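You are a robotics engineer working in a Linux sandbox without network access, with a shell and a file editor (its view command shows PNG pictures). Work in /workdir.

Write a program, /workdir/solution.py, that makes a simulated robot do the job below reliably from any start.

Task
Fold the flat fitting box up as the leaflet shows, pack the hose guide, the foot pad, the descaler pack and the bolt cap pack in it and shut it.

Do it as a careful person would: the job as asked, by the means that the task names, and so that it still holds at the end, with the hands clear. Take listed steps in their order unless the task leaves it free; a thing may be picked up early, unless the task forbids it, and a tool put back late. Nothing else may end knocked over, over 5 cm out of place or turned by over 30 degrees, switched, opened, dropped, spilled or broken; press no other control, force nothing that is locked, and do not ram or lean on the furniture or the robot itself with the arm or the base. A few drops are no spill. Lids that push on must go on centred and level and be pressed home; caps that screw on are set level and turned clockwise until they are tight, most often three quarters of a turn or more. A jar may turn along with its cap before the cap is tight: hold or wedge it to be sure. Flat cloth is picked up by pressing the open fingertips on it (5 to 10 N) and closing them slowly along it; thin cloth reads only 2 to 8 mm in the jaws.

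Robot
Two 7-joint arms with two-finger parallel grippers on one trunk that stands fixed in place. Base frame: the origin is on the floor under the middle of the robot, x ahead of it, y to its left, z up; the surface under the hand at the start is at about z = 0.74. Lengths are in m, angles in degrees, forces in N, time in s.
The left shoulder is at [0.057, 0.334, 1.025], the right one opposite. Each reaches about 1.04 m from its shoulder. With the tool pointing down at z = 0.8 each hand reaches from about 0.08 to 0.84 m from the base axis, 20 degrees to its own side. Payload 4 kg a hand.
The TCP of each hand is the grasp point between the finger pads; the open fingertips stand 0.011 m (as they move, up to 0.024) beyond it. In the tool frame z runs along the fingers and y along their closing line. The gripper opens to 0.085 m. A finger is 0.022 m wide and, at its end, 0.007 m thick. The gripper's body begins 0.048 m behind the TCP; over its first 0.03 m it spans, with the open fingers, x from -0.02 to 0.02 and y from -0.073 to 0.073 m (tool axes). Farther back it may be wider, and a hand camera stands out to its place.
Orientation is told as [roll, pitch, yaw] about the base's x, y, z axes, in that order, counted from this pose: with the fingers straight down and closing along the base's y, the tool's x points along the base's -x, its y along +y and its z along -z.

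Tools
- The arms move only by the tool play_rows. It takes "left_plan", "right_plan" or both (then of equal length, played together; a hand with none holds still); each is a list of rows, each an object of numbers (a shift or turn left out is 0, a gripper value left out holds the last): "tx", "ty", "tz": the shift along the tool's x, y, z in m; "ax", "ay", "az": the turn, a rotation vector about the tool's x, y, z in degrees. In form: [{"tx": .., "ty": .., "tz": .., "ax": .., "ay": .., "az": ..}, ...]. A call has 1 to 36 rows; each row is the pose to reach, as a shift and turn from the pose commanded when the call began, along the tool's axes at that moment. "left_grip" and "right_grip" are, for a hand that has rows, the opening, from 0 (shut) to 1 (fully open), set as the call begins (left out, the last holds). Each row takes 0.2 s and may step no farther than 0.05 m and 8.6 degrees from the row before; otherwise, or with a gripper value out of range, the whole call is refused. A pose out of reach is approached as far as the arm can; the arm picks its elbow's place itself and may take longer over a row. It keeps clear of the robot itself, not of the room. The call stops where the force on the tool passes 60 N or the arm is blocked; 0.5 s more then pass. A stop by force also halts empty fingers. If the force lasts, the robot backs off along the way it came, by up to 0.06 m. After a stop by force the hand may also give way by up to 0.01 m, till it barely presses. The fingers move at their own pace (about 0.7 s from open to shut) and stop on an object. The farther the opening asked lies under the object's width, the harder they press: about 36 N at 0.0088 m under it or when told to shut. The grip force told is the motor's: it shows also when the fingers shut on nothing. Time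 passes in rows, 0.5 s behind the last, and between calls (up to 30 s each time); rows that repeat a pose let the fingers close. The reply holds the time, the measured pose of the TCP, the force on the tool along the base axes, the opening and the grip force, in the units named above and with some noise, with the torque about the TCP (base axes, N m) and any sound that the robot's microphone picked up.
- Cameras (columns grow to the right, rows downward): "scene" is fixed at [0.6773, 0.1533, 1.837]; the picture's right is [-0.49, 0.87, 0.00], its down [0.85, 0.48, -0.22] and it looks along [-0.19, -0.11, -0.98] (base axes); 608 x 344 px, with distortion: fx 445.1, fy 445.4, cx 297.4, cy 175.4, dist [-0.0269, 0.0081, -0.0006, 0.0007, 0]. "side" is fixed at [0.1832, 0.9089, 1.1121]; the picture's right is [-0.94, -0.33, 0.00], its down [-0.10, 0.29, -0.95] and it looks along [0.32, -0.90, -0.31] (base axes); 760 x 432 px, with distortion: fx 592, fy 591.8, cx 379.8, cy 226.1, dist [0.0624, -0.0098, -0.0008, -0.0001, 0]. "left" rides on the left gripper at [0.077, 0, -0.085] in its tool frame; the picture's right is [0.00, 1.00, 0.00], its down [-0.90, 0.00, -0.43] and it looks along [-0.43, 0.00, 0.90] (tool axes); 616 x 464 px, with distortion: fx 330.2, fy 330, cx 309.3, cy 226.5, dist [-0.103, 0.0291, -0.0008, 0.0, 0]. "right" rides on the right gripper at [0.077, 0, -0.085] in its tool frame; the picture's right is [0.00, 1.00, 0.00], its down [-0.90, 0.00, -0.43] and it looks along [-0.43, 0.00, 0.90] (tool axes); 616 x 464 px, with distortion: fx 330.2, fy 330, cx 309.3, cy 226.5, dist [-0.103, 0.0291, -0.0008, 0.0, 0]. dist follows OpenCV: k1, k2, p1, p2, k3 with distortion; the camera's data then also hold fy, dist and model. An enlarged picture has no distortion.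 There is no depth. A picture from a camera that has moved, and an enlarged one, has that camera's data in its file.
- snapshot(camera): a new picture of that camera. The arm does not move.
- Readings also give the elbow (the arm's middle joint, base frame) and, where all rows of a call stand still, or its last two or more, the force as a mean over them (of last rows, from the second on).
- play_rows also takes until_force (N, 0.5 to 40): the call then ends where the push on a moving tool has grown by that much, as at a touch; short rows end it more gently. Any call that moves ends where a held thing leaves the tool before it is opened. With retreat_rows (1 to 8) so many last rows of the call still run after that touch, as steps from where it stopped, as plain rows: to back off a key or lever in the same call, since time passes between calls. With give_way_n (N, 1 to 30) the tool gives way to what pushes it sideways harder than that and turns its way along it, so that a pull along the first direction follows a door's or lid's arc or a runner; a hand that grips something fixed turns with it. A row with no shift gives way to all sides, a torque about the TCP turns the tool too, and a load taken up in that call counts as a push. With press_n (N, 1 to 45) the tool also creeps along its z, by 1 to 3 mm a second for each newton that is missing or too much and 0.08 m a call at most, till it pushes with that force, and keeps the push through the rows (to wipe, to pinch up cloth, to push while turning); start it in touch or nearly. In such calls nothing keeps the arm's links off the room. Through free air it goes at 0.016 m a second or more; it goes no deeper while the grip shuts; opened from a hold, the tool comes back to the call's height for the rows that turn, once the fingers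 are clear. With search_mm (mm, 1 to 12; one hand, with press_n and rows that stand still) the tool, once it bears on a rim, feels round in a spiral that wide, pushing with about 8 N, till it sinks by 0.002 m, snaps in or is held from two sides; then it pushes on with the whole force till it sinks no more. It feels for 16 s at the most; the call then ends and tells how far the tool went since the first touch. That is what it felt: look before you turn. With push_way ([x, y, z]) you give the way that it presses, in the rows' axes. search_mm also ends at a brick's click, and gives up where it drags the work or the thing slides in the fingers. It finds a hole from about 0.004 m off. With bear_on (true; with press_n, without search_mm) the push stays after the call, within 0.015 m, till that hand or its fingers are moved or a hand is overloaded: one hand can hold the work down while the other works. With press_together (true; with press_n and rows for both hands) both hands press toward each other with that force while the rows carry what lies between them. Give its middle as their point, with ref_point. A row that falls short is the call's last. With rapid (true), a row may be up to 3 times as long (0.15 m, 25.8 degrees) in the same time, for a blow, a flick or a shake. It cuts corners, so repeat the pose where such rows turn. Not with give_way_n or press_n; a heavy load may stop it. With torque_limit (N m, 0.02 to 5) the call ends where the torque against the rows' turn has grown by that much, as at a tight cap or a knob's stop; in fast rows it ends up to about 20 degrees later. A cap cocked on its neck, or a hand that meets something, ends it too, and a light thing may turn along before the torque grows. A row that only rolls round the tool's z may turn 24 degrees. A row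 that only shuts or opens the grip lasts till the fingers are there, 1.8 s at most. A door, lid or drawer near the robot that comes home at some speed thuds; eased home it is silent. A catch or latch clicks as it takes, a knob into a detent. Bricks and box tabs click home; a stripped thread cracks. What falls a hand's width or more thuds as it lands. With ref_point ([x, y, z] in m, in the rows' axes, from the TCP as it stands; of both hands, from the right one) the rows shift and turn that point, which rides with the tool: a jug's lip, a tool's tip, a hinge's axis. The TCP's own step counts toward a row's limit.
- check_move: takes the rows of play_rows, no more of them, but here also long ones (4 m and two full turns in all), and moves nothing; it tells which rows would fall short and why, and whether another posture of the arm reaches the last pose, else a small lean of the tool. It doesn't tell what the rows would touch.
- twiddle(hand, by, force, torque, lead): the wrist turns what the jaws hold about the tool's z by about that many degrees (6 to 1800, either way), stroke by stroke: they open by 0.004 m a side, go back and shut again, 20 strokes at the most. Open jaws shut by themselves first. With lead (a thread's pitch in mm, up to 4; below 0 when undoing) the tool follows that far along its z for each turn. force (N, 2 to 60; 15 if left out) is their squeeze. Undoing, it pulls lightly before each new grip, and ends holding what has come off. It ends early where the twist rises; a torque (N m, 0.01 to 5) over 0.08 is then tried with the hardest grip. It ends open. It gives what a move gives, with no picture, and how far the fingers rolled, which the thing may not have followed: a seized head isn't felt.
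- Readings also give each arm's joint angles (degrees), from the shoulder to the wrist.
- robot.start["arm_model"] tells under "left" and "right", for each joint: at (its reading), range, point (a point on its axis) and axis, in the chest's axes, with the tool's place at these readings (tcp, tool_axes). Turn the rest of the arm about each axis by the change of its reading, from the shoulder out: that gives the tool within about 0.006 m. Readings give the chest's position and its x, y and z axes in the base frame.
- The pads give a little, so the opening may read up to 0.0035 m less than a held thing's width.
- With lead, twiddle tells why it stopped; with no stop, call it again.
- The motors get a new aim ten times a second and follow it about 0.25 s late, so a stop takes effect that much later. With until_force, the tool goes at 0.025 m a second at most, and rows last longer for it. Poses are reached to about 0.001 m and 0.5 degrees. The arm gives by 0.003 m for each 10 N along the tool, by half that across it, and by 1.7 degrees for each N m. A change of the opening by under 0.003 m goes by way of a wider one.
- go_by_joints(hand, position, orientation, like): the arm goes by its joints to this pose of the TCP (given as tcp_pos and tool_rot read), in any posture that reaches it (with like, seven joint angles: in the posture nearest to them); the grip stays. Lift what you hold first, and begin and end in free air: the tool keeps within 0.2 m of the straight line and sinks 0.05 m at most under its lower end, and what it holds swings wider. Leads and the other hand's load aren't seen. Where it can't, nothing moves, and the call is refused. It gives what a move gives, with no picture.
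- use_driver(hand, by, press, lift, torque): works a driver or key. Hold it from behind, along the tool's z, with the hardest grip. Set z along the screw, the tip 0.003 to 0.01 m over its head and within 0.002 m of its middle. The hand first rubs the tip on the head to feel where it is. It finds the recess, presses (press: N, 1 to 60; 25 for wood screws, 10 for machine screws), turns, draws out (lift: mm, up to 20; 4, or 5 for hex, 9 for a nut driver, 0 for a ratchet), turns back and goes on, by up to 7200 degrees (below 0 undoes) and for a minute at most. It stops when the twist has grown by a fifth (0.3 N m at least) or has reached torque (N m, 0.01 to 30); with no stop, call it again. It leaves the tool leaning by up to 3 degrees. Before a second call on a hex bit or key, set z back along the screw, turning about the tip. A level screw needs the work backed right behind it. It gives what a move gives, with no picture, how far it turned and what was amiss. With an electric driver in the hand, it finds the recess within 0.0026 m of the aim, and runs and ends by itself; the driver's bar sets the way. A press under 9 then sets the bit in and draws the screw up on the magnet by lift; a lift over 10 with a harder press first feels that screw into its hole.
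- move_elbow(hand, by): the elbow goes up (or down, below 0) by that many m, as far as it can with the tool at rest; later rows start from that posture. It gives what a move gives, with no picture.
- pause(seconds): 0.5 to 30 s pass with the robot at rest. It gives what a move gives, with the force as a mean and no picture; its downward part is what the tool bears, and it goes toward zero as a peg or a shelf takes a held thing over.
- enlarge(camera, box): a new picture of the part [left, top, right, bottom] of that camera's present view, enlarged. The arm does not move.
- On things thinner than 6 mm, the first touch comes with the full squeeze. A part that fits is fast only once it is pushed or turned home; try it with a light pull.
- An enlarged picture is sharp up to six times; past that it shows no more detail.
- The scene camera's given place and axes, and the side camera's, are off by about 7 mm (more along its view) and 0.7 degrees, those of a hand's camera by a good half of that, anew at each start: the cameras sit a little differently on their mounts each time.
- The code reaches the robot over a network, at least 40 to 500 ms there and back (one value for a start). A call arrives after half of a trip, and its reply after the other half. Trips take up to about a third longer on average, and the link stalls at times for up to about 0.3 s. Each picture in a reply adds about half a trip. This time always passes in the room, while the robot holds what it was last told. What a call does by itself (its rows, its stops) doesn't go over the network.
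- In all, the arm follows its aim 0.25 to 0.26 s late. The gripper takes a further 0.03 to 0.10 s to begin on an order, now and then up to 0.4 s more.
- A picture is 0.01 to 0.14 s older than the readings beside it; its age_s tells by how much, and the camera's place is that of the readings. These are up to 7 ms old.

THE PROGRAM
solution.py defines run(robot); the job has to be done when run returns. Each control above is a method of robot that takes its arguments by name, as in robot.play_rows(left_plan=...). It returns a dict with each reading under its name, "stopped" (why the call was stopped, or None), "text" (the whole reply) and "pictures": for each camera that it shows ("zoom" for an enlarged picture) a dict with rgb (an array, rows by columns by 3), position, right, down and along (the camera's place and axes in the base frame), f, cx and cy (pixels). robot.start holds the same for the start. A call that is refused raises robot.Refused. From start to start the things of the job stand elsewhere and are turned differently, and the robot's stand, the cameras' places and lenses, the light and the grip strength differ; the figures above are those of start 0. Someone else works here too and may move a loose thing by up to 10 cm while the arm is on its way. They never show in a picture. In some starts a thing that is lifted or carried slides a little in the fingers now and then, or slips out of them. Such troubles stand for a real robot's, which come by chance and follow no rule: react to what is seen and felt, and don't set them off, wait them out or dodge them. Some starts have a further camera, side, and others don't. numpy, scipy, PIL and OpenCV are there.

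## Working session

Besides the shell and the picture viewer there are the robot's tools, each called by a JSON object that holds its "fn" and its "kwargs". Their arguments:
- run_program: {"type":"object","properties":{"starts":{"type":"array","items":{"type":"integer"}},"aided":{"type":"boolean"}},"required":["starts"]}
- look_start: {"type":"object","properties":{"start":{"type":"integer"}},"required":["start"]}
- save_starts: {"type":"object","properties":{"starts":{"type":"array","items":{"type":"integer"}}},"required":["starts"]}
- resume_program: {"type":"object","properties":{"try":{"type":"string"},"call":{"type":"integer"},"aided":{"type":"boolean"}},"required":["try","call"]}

Start 0 reads:
t: 0.0
left_tcp_pos: [0.4686, 0.2753, 1.0183]
left_tool_rot: [0.0, 0.0, 0.1]
left_wrist_force: [-0.4, -0.2, 0.1]
left_ft_torque: [-0.08, 0.0, 0.03]
left_gripper_width: 0.0852
left_finger_force: 0.1
left_joint angles: [-37.8, 33.4, -73.9, 91.5, 32.5, 79.9, 140.5]
left_elbow: [0.2365, 0.4776, 1.3811]
right_tcp_pos: [0.4251, -0.1759, 1.0893]
right_tool_rot: [0.1, -0.1, 0.0]
right_wrist_force: [-0.6, -0.4, 0.7]
right_ft_torque: [-0.01, -0.01, -0.01]
right_gripper_width: 0.0851
right_finger_force: 0.1
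right_joint angles: [-16.8, 18.8, -55.2, 84.3, 15.4, 84.8, 141.7]
right_elbow: [0.1825, -0.3771, 1.4247]
chest position: [0.0, -0.0, 1.0249]
chest axes: [[1.0, 0.0004, 0.0], [-0.0004, 1.0, 0.0], [0.0, 0.0, 1.0]]
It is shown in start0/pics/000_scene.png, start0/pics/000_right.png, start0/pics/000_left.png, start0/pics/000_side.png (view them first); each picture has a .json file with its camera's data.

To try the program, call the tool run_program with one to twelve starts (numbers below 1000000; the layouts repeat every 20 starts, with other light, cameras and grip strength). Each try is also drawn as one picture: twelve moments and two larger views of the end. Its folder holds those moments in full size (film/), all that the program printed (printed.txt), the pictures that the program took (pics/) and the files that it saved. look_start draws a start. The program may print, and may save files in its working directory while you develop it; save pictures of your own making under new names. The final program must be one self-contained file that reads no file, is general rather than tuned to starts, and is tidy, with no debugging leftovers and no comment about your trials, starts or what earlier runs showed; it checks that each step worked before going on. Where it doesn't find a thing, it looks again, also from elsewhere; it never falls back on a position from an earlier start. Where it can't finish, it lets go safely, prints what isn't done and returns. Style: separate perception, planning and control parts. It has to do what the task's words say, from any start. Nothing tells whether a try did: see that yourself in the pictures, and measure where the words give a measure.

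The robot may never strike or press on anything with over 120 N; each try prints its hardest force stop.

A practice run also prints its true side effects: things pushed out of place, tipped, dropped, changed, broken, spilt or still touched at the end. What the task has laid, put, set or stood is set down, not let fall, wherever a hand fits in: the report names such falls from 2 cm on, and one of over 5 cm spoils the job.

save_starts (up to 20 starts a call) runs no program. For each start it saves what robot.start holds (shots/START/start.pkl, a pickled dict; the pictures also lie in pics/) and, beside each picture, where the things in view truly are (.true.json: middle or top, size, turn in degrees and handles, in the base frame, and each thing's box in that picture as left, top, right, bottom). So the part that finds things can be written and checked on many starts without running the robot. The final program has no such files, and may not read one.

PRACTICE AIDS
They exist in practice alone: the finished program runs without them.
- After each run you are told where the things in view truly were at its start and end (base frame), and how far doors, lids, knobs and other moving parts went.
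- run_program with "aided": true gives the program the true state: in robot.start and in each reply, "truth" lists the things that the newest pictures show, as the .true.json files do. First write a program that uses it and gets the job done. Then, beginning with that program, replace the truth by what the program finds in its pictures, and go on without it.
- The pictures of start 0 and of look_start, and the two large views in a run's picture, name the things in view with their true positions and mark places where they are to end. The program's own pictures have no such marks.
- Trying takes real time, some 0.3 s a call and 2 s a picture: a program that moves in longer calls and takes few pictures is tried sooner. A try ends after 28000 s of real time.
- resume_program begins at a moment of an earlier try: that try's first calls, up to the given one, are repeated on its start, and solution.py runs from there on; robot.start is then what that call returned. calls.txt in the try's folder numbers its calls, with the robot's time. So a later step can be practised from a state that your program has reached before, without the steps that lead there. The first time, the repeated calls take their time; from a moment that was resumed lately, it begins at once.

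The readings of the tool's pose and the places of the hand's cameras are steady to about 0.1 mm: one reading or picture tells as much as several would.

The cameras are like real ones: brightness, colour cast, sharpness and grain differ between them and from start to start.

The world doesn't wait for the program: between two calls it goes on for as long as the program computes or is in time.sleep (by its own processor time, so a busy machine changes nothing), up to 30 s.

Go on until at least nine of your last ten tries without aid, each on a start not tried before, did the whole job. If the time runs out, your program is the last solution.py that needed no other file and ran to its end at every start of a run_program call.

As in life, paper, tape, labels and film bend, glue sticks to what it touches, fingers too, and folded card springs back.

```bash
cd /workdir; ls -laR . | head -50; nproc; free -g; python3 -V
```

```text
.:
total 16
drwxr-xr-x  4 agent agent 4096 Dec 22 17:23 .
drwxr-xr-x 22 root  root  4096 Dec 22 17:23 ..
drwxr-xr-x  2 agent agent 4096 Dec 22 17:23 pics
drwxr-xr-x  3 agent agent 4096 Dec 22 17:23 start0

./pics:
total 8
drwxr-xr-x 2 agent agent 4096 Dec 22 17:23 .
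drwxr-xr-x 4 agent agent 4096 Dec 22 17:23 ..

./start0:
total 12
drwxr-xr-x 3 agent agent 4096 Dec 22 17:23 .
drwxr-xr-x 4 agent agent 4096 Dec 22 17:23 ..
drwxr-xr-x 2 agent agent 4096 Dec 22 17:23 pics

./start0/pics:
total 1404
drwxr-xr-x 2 agent agent   4096 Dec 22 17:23 .
drwxr-xr-x 3 agent agent   4096 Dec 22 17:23 ..
-rw-r--r-- 1 agent agent    270 Jan  1  1970 000_left.json
-rw-r--r-- 1 agent agent 326569 Jan  1  1970 000_left.png
-rw-r--r-- 1 agent agent    267 Jan  1  1970 000_right.json
-rw-r--r-- 1 agent agent 345041 Jan  1  1970 000_right.png
-rw-r--r-- 1 agent agent    274 Jan  1  1970 000_scene.json
-rw-r--r-- 1 agent agent 301187 Jan  1  1970 000_scene.png
-rw-r--r-- 1 agent agent    279 Jan  1  1970 000_side.json
-rw-r--r-- 1 agent agent 431839 Jan  1  1970 000_side.png
2
               total        used        free      shared  buff/cache   available
Mem:               3           0           3           0           0           3
Swap:              0           0           0
Python 3.13.15
```

View /workdir/start0/pics/000_scene.png

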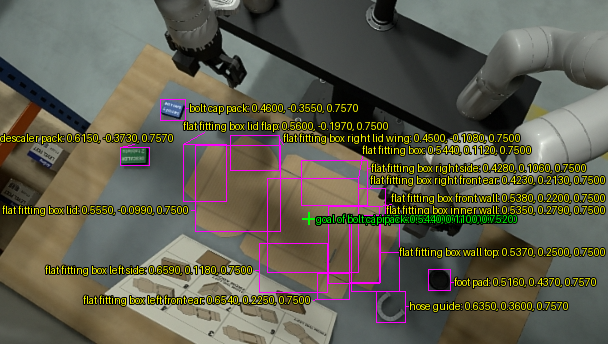

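View /workdir/start0/pics/000_right.png

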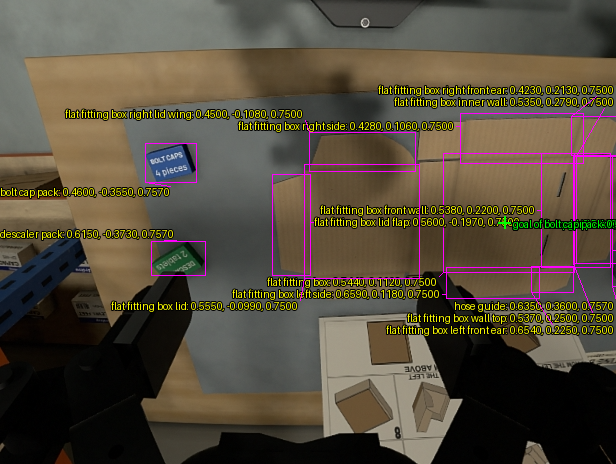

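View /workdir/start0/pics/000_left.png

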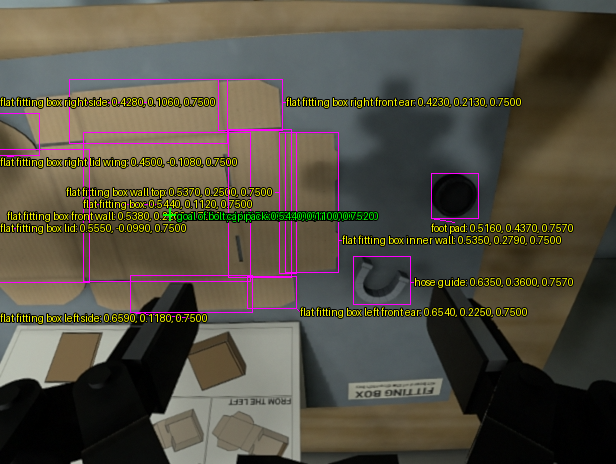

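View /workdir/start0/pics/000_side.png

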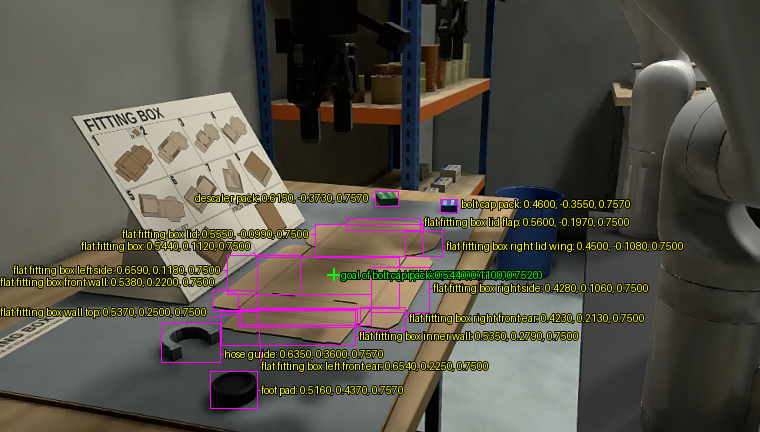

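{"fn": "save_starts", "kwargs": {"starts": [0,1,2,3,4,5,6,7,8,9,10,11,12,13,14,15,16,17,18,19]}}

```text
shots/0: start.pkl, pics/000_scene.true.json, pics/000_right.true.json, pics/000_left.true.json, pics/000_side.true.json
shots/1: start.pkl, pics/000_scene.true.json, pics/000_right.true.json, pics/000_left.true.json, pics/000_side.true.json
shots/2: start.pkl, pics/000_scene.true.json, pics/000_right.true.json, pics/000_left.true.json, pics/000_side.true.json
shots/3: start.pkl, pics/000_scene.true.json, pics/000_right.true.json, pics/000_left.true.json, pics/000_side.true.json
shots/4: start.pkl, pics/000_scene.true.json, pics/000_right.true.json, pics/000_left.true.json, pics/000_side.true.json
shots/5: start.pkl, pics/000_scene.true.json, pics/000_right.true.json, pics/000_left.true.json, pics/000_side.true.json
shots/6: start.pkl, pics/000_scene.true.json, pics/000_right.true.json, pics/000_left.true.json, pics/000_side.true.json
shots/7: start.pkl, pics/000_scene.true.json, pics/000_right.true.json, pics/000_left.true.json, pics/000_side.true.json
shots/8: start.pkl, pics/000_scene.true.json, pics/000_right.true.json, pics/000_left.true.json, pics/000_side.true.json
shots/9: start.pkl, pics/000_scene.true.json, pics/000_right.true.json, pics/000_left.true.json, pics/000_side.true.json
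shots/10: start.pkl, pics/000_scene.true.json, pics/000_right.true.json, pics/000_left.true.json, pics/000_side.true.json
shots/11: start.pkl, pics/000_scene.true.json, pics/000_right.true.json, pics/000_left.true.json, pics/000_side.true.json
shots/12: start.pkl, pics/000_scene.true.json, pics/000_right.true.json, pics/000_left.true.json, pics/000_side.true.json
shots/13: start.pkl, pics/000_scene.true.json, pics/000_right.true.json, pics/000_left.true.json, pics/000_side.true.json
shots/14: start.pkl, pics/000_scene.true.json, pics/000_right.true.json, pics/000_left.true.json, pics/000_side.true.json
shots/15: start.pkl, pics/000_scene.true.json, pics/000_right.true.json, pics/000_left.true.json, pics/000_side.true.json
shots/16: start.pkl, pics/000_scene.true.json, pics/000_right.true.json, pics/000_left.true.json, pics/000_side.true.json
shots/17: start.pkl, pics/000_scene.true.json, pics/000_right.true.json, pics/000_left.true.json, pics/000_side.true.json
shots/18: start.pkl, pics/000_scene.true.json, pics/000_right.true.json, pics/000_left.true.json, pics/000_side.true.json
shots/19: start.pkl, pics/000_scene.true.json, pics/000_right.true.json, pics/000_left.true.json, pics/000_side.true.json
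```

```bash
cd /workdir; cat start0/pics/*.json; pip list 2>/dev/null
```

```text
{"position": [0.3913, 0.2732, 1.1019], "right": [-0.0004, 1.0, -0.0014], "down": [0.9033, 0.001, 0.4292], "along": [0.4292, -0.001, -0.9033], "f": 330.2, "cx": 309.3, "cy": 226.5, "fy": 330.0, "dist": [-0.103, 0.0291, -0.0008, 0.0, 0], "model": "radial", "age_s": 0.034}{"position": [0.3486, -0.1773, 1.1742], "right": [0.0005, 1.0, 0.0001], "down": [0.9028, -0.0006, 0.43], "along": [0.43, -0.0001, -0.9029], "f": 330.2, "cx": 309.3, "cy": 226.5, "fy": 330.0, "dist": [-0.103, 0.0291, -0.0008, 0.0, 0], "model": "radial", "age_s": 0.05}{"position": [0.6773, 0.1533, 1.837], "right": [-0.492, 0.8706, 0.0], "down": [0.8492, 0.4799, -0.2204], "along": [-0.1919, -0.1084, -0.9754], "f": 445.1, "cx": 297.4, "cy": 175.4, "fy": 445.4, "dist": [-0.0269, 0.0081, -0.0006, 0.0007, 0], "model": "radial", "age_s": 0.05}{"position": [0.1832, 0.9089, 1.1121], "right": [-0.9432, -0.3324, 0.0], "down": [-0.1019, 0.2893, -0.9518], "along": [0.3163, -0.8977, -0.3067], "f": 592.0, "cx": 379.8, "cy": 226.1, "fy": 591.8, "dist": [0.0624, -0.0098, -0.0008, -0.0001, 0], "model": "radial", "age_s": 0.051}
```

```bash
cd /workdir; ls -R shots/0; cat shots/0/pics/000_scene.true.json; echo; cat shots/0/pics/000_right.true.json; python3 -c "
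import pickle
s=pickle.load(open('shots/0/start.pkl','rb'))
for k,v in s.items():
    if k=='pictures':
        for c,p in v.items(): print(c,{a:(b if a!='rgb' else b.shape) for a,b in p.items()})
    else: print(k,':',v)
import cv2,scipy,numpy,PIL
print(cv2.__version__,scipy.__version__,numpy.__version__,PIL.__version__)
"; python3 -c "import matplotlib" ; python3 -c "import mujoco"; which gcc g++
```

```text
shots/0:
pics
start.pkl

shots/0/pics:
000_left.json
000_left.png
000_left.true.json
000_right.json
000_right.png
000_right.true.json
000_scene.json
000_scene.png
000_scene.true.json
000_side.json
000_side.png
000_side.true.json
{"time_s": 0.0, "things": [{"name": "flat fitting box", "centre": [0.544, 0.112, 0.75], "size": [0.178, 0.163, 0.003], "yaw": -177.0, "tilt": 0, "foot_top_z": [0.749, 0.752], "box": [267, 178, 358, 272]}, {"name": "hose guide", "centre": [0.635, 0.36, 0.757], "size": [0.066, 0.051, 0.017], "yaw": -113.0, "tilt": 0, "foot_top_z": [0.749, 0.766], "box": [376, 291, 405, 322]}, {"name": "flat fitting box inside", "top": [0.544, 0.11, 0.752], "size": [0.151, 0.126], "yaw": -177.0}, {"name": "foot pad", "centre": [0.516, 0.437, 0.757], "size": [0.048, 0.048, 0.017], "yaw": 99.0, "tilt": 0, "foot_top_z": [0.749, 0.766], "box": [428, 269, 450, 290]}, {"name": "descaler pack", "centre": [0.615, -0.373, 0.757], "size": [0.066, 0.042, 0.017], "yaw": -59.0, "tilt": 0, "foot_top_z": [0.749, 0.766], "box": [120, 147, 149, 165]}, {"name": "bolt cap pack", "centre": [0.46, -0.355, 0.757], "size": [0.052, 0.038, 0.017], "yaw": 102.0, "tilt": 0, "foot_top_z": [0.749, 0.766], "box": [160, 99, 185, 120]}, {"name": "flat fitting box inner wall", "centre": [0.535, 0.279, 0.75], "handles": [[0.534, 0.297, 0.75]], "moves": "turns", "axis": [1.0, 0.05, 0.0], "pivot":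 [0.536, 0.253, 0.75], "now": -0.0, "shut_open": [90.0, 0.0], "box": [351, 218, 399, 291]}, {"name": "flat fitting box wall top", "centre": [0.537, 0.25, 0.75], "moves": "turns", "axis": [1.0, 0.05, 0.0], "pivot": [0.537, 0.246, 0.75], "now": -0.0, "shut_open": [90.0, 0.0], "box": [349, 217, 380, 282]}, {"name": "flat fitting box right front ear", "centre": [0.423, 0.213, 0.75], "handles": [[0.426, 0.236, 0.75]], "moves": "turns", "axis": [1.0, 0.05, 0.0], "pivot": [0.424, 0.184, 0.75], "now": -0.0, "shut_open": [90.0, 0.0], "box": [358, 188, 385, 215]}, {"name": "flat fitting box front wall", "centre": [0.538, 0.22, 0.75], "moves": "turns", "axis": [1.0, 0.05, 0.0], "pivot": [0.54, 0.193, 0.75], "now": -0.0, "shut_open": [90.0, 0.0], "box": [328, 206, 379, 283]}, {"name": "flat fitting box right side", "centre": [0.428, 0.106, 0.75], "moves": "turns", "axis": [-0.05, 1.0, 0.0], "pivot": [0.455, 0.107, 0.75], "now": -0.0, "shut_open": [90.0, 0.0], "box": [301, 160, 367, 205]}, {"name": "flat fitting box left front ear", "centre": [0.654, 0.225, 0.75], "handles": [[0.642, 0.247, 0.75]], "moves": "turns", "axis": [1.0, 0.05, 0.0], "pivot": [0.656, 0.196, 0.75], "now": -0.0, "shut_open": [90.0, 0.0], "box": [317, 273, 349, 299]}, {"name": "flat fitting box right lid wing", "centre": [0.45, -0.108, 0.75], "handles": [[0.434, -0.121, 0.75]], "moves": "turns", "axis": [-0.05, 1.0, 0.0], "pivot": [0.471, -0.104, 0.75], "now": 0.0, "shut_open": [90.0, 0.0], "box": [230, 135, 279, 170]}, {"name": "flat fitting box left side", "centre": [0.659, 0.118, 0.75], "moves": "turns", "axis": [0.05, -1.0, 0.0], "pivot": [0.633, 0.116, 0.75], "now": -0.0, "shut_open": [90.0, 0.0], "box": [259, 243, 327, 292]}, {"name": "flat fitting box lid flap", "centre": [0.56, -0.197, 0.75], "handles":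 [[0.561, -0.212, 0.75]], "moves": "turns", "axis": [-1.0, -0.05, 0.0], "pivot": [0.559, -0.175, 0.75], "now": 0.0, "shut_open": [90.0, 0.0], "box": [183, 144, 226, 201]}, {"name": "flat fitting box lid", "centre": [0.555, -0.099, 0.75], "moves": "turns", "axis": [-1.0, -0.05, 0.0], "pivot": [0.551, -0.023, 0.75], "now": 0.0, "shut_open": [90.0, 0.0], "box": [195, 145, 280, 231]}]}
{"time_s": 0.0, "things": [{"name": "flat fitting box", "centre": [0.544, 0.112, 0.75], "size": [0.178, 0.163, 0.003], "yaw": -177.0, "tilt": 0, "foot_top_z": [0.749, 0.752], "box": [443, 153, 574, 272]}, {"name": "hose guide", "centre": [0.635, 0.36, 0.757], "size": [0.066, 0.051, 0.017], "yaw": -113.0, "tilt": 0, "foot_top_z": [0.749, 0.766], "box": [612, 250, 632, 286]}, {"name": "flat fitting box inside", "top": [0.544, 0.11, 0.752], "size": [0.151, 0.126], "yaw": -177.0}, {"name": "foot pad", "centre": [0.516, 0.437, 0.757], "size": [0.048, 0.048, 0.017], "yaw": 99.0, "tilt": 0, "foot_top_z": [0.749, 0.766]}, {"name": "descaler pack", "centre": [0.615, -0.373, 0.757], "size": [0.066, 0.042, 0.017], "yaw": -59.0, "tilt": 0, "foot_top_z": [0.749, 0.766], "box": [151, 241, 205, 275]}, {"name": "bolt cap pack", "centre": [0.46, -0.355, 0.757], "size": [0.052, 0.038, 0.017], "yaw": 102.0, "tilt": 0, "foot_top_z": [0.749, 0.766], "box": [145, 143, 196, 182]}, {"name": "flat fitting box inner wall", "centre": [0.535, 0.279, 0.75], "handles": [[0.534, 0.297, 0.75]], "moves": "turns", "axis": [1.0, 0.05, 0.0], "pivot": [0.536, 0.253, 0.75], "now": -0.0, "shut_open": [90.0, 0.0], "box": [576, 156, 632, 263]}, {"name": "flat fitting box wall top", "centre": [0.537, 0.25, 0.75], "moves": "turns", "axis": [1.0, 0.05, 0.0], "pivot": [0.537, 0.246, 0.75], "now": -0.0, "shut_open": [90.0, 0.0], "box": [573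, 156, 612, 263]}, {"name": "flat fitting box right front ear", "centre": [0.423, 0.213, 0.75], "handles": [[0.426, 0.236, 0.75]], "moves": "turns", "axis": [1.0, 0.05, 0.0], "pivot": [0.424, 0.184, 0.75], "now": -0.0, "shut_open": [90.0, 0.0], "box": [571, 116, 622, 155]}, {"name": "flat fitting box front wall", "centre": [0.538, 0.22, 0.75], "moves": "turns", "axis": [1.0, 0.05, 0.0], "pivot": [0.54, 0.193, 0.75], "now": -0.0, "shut_open": [90.0, 0.0], "box": [541, 153, 610, 267]}, {"name": "flat fitting box right side", "centre": [0.428, 0.106, 0.75], "moves": "turns", "axis": [-0.05, 1.0, 0.0], "pivot": [0.455, 0.107, 0.75], "now": -0.0, "shut_open": [90.0, 0.0], "box": [460, 113, 583, 163]}, {"name": "flat fitting box left front ear", "centre": [0.654, 0.225, 0.75], "handles": [[0.642, 0.247, 0.75]], "moves": "turns", "axis": [1.0, 0.05, 0.0], "pivot": [0.656, 0.196, 0.75], "now": -0.0, "shut_open": [90.0, 0.0], "box": [531, 266, 573, 292]}, {"name": "flat fitting box right lid wing", "centre": [0.45, -0.108, 0.75], "handles": [[0.434, -0.121, 0.75]], "moves": "turns", "axis": [-0.05, 1.0, 0.0], "pivot": [0.471, -0.104, 0.75], "now": 0.0, "shut_open": [90.0, 0.0], "box": [309, 132, 415, 171]}, {"name": "flat fitting box left side", "centre": [0.659, 0.118, 0.75], "moves": "turns", "axis": [0.05, -1.0, 0.0], "pivot": [0.633, 0.116, 0.75], "now": -0.0, "shut_open": [90.0, 0.0], "box": [446, 267, 539, 298]}, {"name": "flat fitting box lid flap", "centre": [0.56, -0.197, 0.75], "handles": [[0.561, -0.212, 0.75]], "moves": "turns", "axis": [-1.0, -0.05, 0.0], "pivot": [0.559, -0.175, 0.75], "now": 0.0, "shut_open": [90.0, 0.0], "box": [272, 174, 310, 275]}, {"name": "flat fitting box lid", "centre": [0.555, -0.099, 0.75], "moves": "turns", "axis": [-1.0, -0.05, 0.0], "pivot":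 [0.551, -0.023, 0.75], "now": 0.0, "shut_open": [90.0, 0.0], "box": [304, 164, 419, 278]}]}stopped : None
text : t: 0.0
left_tcp_pos: [0.4686, 0.2753, 1.0183]
left_tool_rot: [0.0, 0.0, 0.1]
left_wrist_force: [-0.4, -0.2, 0.1]
left_ft_torque: [-0.08, 0.0, 0.03]
left_gripper_width: 0.0852
left_finger_force: 0.1
left_joint angles: [-37.8, 33.4, -73.9, 91.5, 32.5, 79.9, 140.5]
left_elbow: [0.2365, 0.4776, 1.3811]
right_tcp_pos: [0.4251, -0.1759, 1.0893]
right_tool_rot: [0.1, -0.1, 0.0]
right_wrist_force: [-0.6, -0.4, 0.7]
right_ft_torque: [-0.01, -0.01, -0.01]
right_gripper_width: 0.0851
right_finger_force: 0.1
right_joint angles: [-16.8, 18.8, -55.2, 84.3, 15.4, 84.8, 141.7]
right_elbow: [0.1825, -0.3771, 1.4247]
chest position: [0.0, -0.0, 1.0249]
chest axes: [[1.0, 0.0004, 0.0], [-0.0004, 1.0, 0.0], [0.0, 0.0, 1.0]]
t : 0.0
left_tcp_pos : [0.4686, 0.2753, 1.0183]
left_tool_rot : [0.0, 0.0, 0.1]
left_wrist_force : [-0.4, -0.2, 0.1]
left_ft_torque : [-0.08, 0.0, 0.03]
left_gripper_width : 0.0852
left_finger_force : 0.1
left_joint angles : [-37.8, 33.4, -73.9, 91.5, 32.5, 79.9, 140.5]
left_elbow : [0.2365, 0.4776, 1.3811]
right_tcp_pos : [0.4251, -0.1759, 1.0893]
right_tool_rot : [0.1, -0.1, 0.0]
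right_wrist_force : [-0.6, -0.4, 0.7]
right_ft_torque : [-0.01, -0.01, -0.01]
right_gripper_width : 0.0851
right_finger_force : 0.1
right_joint angles : [-16.8, 18.8, -55.2, 84.3, 15.4, 84.8, 141.7]
right_elbow : [0.1825, -0.3771, 1.4247]
chest position : [0.0, -0.0, 1.0249]
chest axes : [[1.0, 0.0004, 0.0], [-0.0004, 1.0, 0.0], [0.0, 0.0, 1.0]]
scene {'position': array([0.6773, 0.1533, 1.837 ]), 'right': array([-0.492 ,  0.8706,  0.    ]), 'down': array([ 0.8492,  0.4799, -0.2204]), 'along': array([-0.1919, -0.1084, -0.9754]), 'f': 445.1, 'cx': 297.4, 'cy': 175.4, 'fy': 445.4, 'dist': array([-0.0269,  0.0081, -0.0006,  0.0007,  0.    ]), 'model': 'radial', 'age_s': 0.05, 'rgb': (344, 608, 3)}
right {'position': array([ 0.3486, -0.1773,  1.1742]), 'right': array([5.e-04, 1.e+00, 1.e-04]), 'down': array([ 9.028e-01, -6.000e-04,  4.300e-01]), 'along': array([ 4.300e-01, -1.000e-04, -9.029e-01]), 'f': 330.2, 'cx': 309.3, 'cy': 226.5, 'fy': 330.0, 'dist': array([-0.103 ,  0.0291, -0.0008,  0.    ,  0.    ]), 'model': 'radial', 'age_s': 0.05, 'rgb': (464, 616, 3)}
left {'position': array([0.3913, 0.2732, 1.1019]), 'right': array([-4.0e-04,  1.0e+00, -1.4e-03]), 'down': array([0.9033, 0.001 , 0.4292]), 'along': array([ 0.4292, -0.001 , -0.9033]), 'f': 330.2, 'cx': 309.3, 'cy': 226.5, 'fy': 330.0, 'dist': array([-0.103 ,  0.0291, -0.0008,  0.    ,  0.    ]), 'model': 'radial', 'age_s': 0.034, 'rgb': (464, 616, 3)}
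side {'position': array([0.1832, 0.9089, 1.1121]), 'right': array([-0.9432, -0.3324,  0.    ]), 'down': array([-0.1019,  0.2893, -0.9518]), 'along': array([ 0.3163, -0.8977, -0.3067]), 'f': 592.0, 'cx': 379.8, 'cy': 226.1, 'fy': 591.8, 'dist': array([ 0.0624, -0.0098, -0.0008, -0.0001,  0.    ]), 'model': 'radial', 'age_s': 0.051, 'rgb': (432, 760, 3)}
arm_model : {'left': {'at': [-37.8, 33.43, -73.92, 91.54, 32.53, 79.9, 140.45], 'range': [[-175.0, 175.0], [-126.0, 126.0], [-175.0, 175.0], [2.0, 145.0], [-175.0, 175.0], [-117.0, 117.0], [-175.0, 175.0]], 'point': [[0.06, 0.33, -0.1284], [0.0567, 0.3342, 0.0], [0.1444, 0.4103, 0.1756], [0.233, 0.4768, 0.3545], [0.3884, 0.3417, 0.3214], [0.4687, 0.2752, 0.3029], [0.4686, 0.2751, 0.1355]], 'axis': [[0.0, 0.0, -1.0], [-0.6129, 0.7901, 0.0], [0.4353, 0.3376, 0.8346], [0.4639, 0.7104, -0.5293], [0.7596, -0.6264, -0.175], [0.6362, 0.7715, 0.0001], [0.0003, -0.0001, -1.0]], 'slides': [False, False, False, False, False, False, False], 'tcp': [0.4687, 0.2751, -0.0066], 'tool_axes': [[-1.0, -0.0007, -0.0003], [-0.0007, 1.0, -0.0001], [0.0003, -0.0001, -1.0]]}, 'right': {'at': [-16.84, 18.81, -55.24, 84.27, 15.42, 84.84, 141.69], 'range': [[-175.0, 175.0], [-126.0, 126.0], [-175.0, 175.0], [2.0, 145.0], [-175.0, 175.0], [-117.0, 117.0], [-175.0, 175.0]], 'point': [[0.06, -0.33, -0.1284], [0.0584, -0.3351, 0.0], [0.1215, -0.3609, 0.1991], [0.1828, -0.3756, 0.4], [0.342, -0.242, 0.3832], [0.4247, -0.1765, 0.3739], [0.4248, -0.1762, 0.2064]], 'axis': [[0.0, 0.0, 1.0], [0.2897, 0.9571, 0.0], [-0.3086, 0.0934, -0.9466], [-0.5791, 0.771, 0.2649], [-0.7816, -0.6175, 0.0884], [-0.6199, 0.7847, 0.0001], [-0.0012, -0.001, 1.0]], 'slides': [False, False, False, False, False, False, False], 'tcp': [0.4249, -0.176, 0.0644], 'tool_axes': [[-1.0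, 0.0, -0.0012], [0.0, 1.0, 0.001], [0.0012, 0.001, -1.0]]}}
4.12.0 1.16.1 2.3.5 12.3.0Traceback (most recent call last):
  File "<string>", line 1, in <module>
    import matplotlib
ModuleNotFoundError: No module named 'matplotlib'
which: no gcc in (/usr/local/sbin:/usr/local/bin:/usr/sbin:/usr/bin:/sbin:/bin)
which: no g++ in (/usr/local/sbin:/usr/local/bin:/usr/sbin:/usr/bin:/sbin:/bin)
```

```bash
cd /workdir; python3 -c "
import pickle,numpy as np,cv2
ims=[]
for i in range(20):
    s=pickle.load(open(f'shots/{i}/start.pkl','rb'))
    p=s['pictures']['scene']
    print(i,p['rgb'].shape,p['position'],p['f'],list(s['pictures']),s['left_tcp_pos'],s['right_tcp_pos'])
    ims.append(cv2.resize(p['rgb'][:,:,::-1],(480,272),interpolation=cv2.INTER_AREA))
m=np.vstack([np.hstack(ims[r*4:r*4+4]) for r in range(5)])
cv2.imwrite('pics/all_scene.png',m)
"
```

```text
0 (344, 608, 3) [0.6773 0.1533 1.837 ] 445.1 ['scene', 'right', 'left', 'side'] [0.4686, 0.2753, 1.0183] [0.4251, -0.1759, 1.0893]
1 (344, 608, 3) [ 0.7374 -0.17    1.7704] 393.0 ['scene', 'right', 'left', 'side'] [0.4172, 0.1935, 1.082] [0.527, -0.1321, 1.0008]
2 (344, 608, 3) [0.1824 0.0108 1.7906] 422.7 ['scene', 'right', 'left', 'side'] [0.4645, 0.282, 1.0389] [0.5288, -0.1257, 0.9861]
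3 (344, 608, 3) [0.135  0.1653 1.805 ] 435.3 ['scene', 'right', 'left', 'side'] [0.4739, 0.2652, 1.0842] [0.526, -0.1363, 1.0321]
4 (344, 608, 3) [ 0.17   -0.139   1.8181] 348.1 ['scene', 'right', 'left', 'side'] [0.444, 0.1189, 1.0891] [0.5472, -0.3065, 0.9877]
5 (344, 608, 3) [0.0275 0.2018 2.1462] 458.2 ['scene', 'right', 'left', 'side'] [0.4671, 0.2777, 1.0715] [0.4479, -0.1042, 1.0817]
6 (344, 608, 3) [ 0.0966 -0.0584  1.8119] 332.5 ['scene', 'right', 'left', 'side'] [0.5222, 0.3567, 1.06] [0.527, -0.1315, 1.0301]
7 (344, 608, 3) [0.0442 0.1421 1.822 ] 458.2 ['scene', 'right', 'left', 'side'] [0.5214, 0.3481, 1.0172] [0.453, -0.0776, 1.0578]
8 (344, 608, 3) [ 0.1138 -0.1825  1.8415] 458.2 ['scene', 'right', 'left', 'side'] [0.5284, 0.1272, 1.0242] [0.4549, -0.298, 1.07]
9 (344, 608, 3) [0.1297 0.1681 1.8214] 448.0 ['scene', 'right', 'left', 'side'] [0.4741, 0.2658, 1.0719] [0.5221, -0.1509, 0.993]
10 (344, 608, 3) [0.1149 0.0791 1.7527] 458.2 ['scene', 'right', 'left', 'side'] [0.4402, 0.4466, 1.0651] [0.3761, -0.0086, 0.9977]
11 (344, 608, 3) [0.4129 0.06   1.8685] 332.8 ['scene', 'right', 'left', 'side'] [0.5074, 0.4706, 1.0161] [0.3761, -0.0097, 1.0203]
12 (344, 608, 3) [0.1778 0.0478 1.7591] 397.3 ['scene', 'right', 'left', 'side'] [0.531, 0.3114, 1.0116] [0.5211, -0.153, 1.0359]
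13 (344, 608, 3) [0.1496 0.1675 1.8306] 434.7 ['scene', 'right', 'left', 'side'] [0.4749, 0.264, 1.0805] [0.4894, -0.2366, 1.0584]
14 (344, 608, 3) [ 0.0333 -0.0138  1.8059] 420.0 ['scene', 'right', 'left', 'side'] [0.4732, 0.2673, 1.0589] [0.5246, -0.1409, 1.0136]
15 (344, 608, 3) [0.4315 0.045  1.896 ] 266.4 ['scene', 'right', 'left', 'side'] [0.5431, 0.5241, 1.0068] [0.3761, -0.0071, 1.0254]
16 (344, 608, 3) [0.0261 0.0019 1.7597] 458.2 ['scene', 'right', 'left', 'side'] [0.4616, 0.2867, 1.0313] [0.4452, -0.1151, 1.087]
17 (344, 608, 3) [0.035  0.04   1.8127] 371.9 ['scene', 'right', 'left', 'side'] [0.49, 0.2348, 0.9954] [0.4782, -0.2584, 1.0285]
18 (344, 608, 3) [ 1.4690e-01 -1.4000e-03  1.8445e+00] 454.5 ['scene', 'right', 'left', 'side'] [0.4801, 0.2545, 1.0509] [0.4248, -0.1756, 1.0881]
19 (344, 608, 3) [0.0658 0.1517 1.7914] 458.2 ['scene', 'right', 'left', 'side'] [0.5386, 0.3134, 0.9901] [0.4528, -0.08, 1.0711]
```

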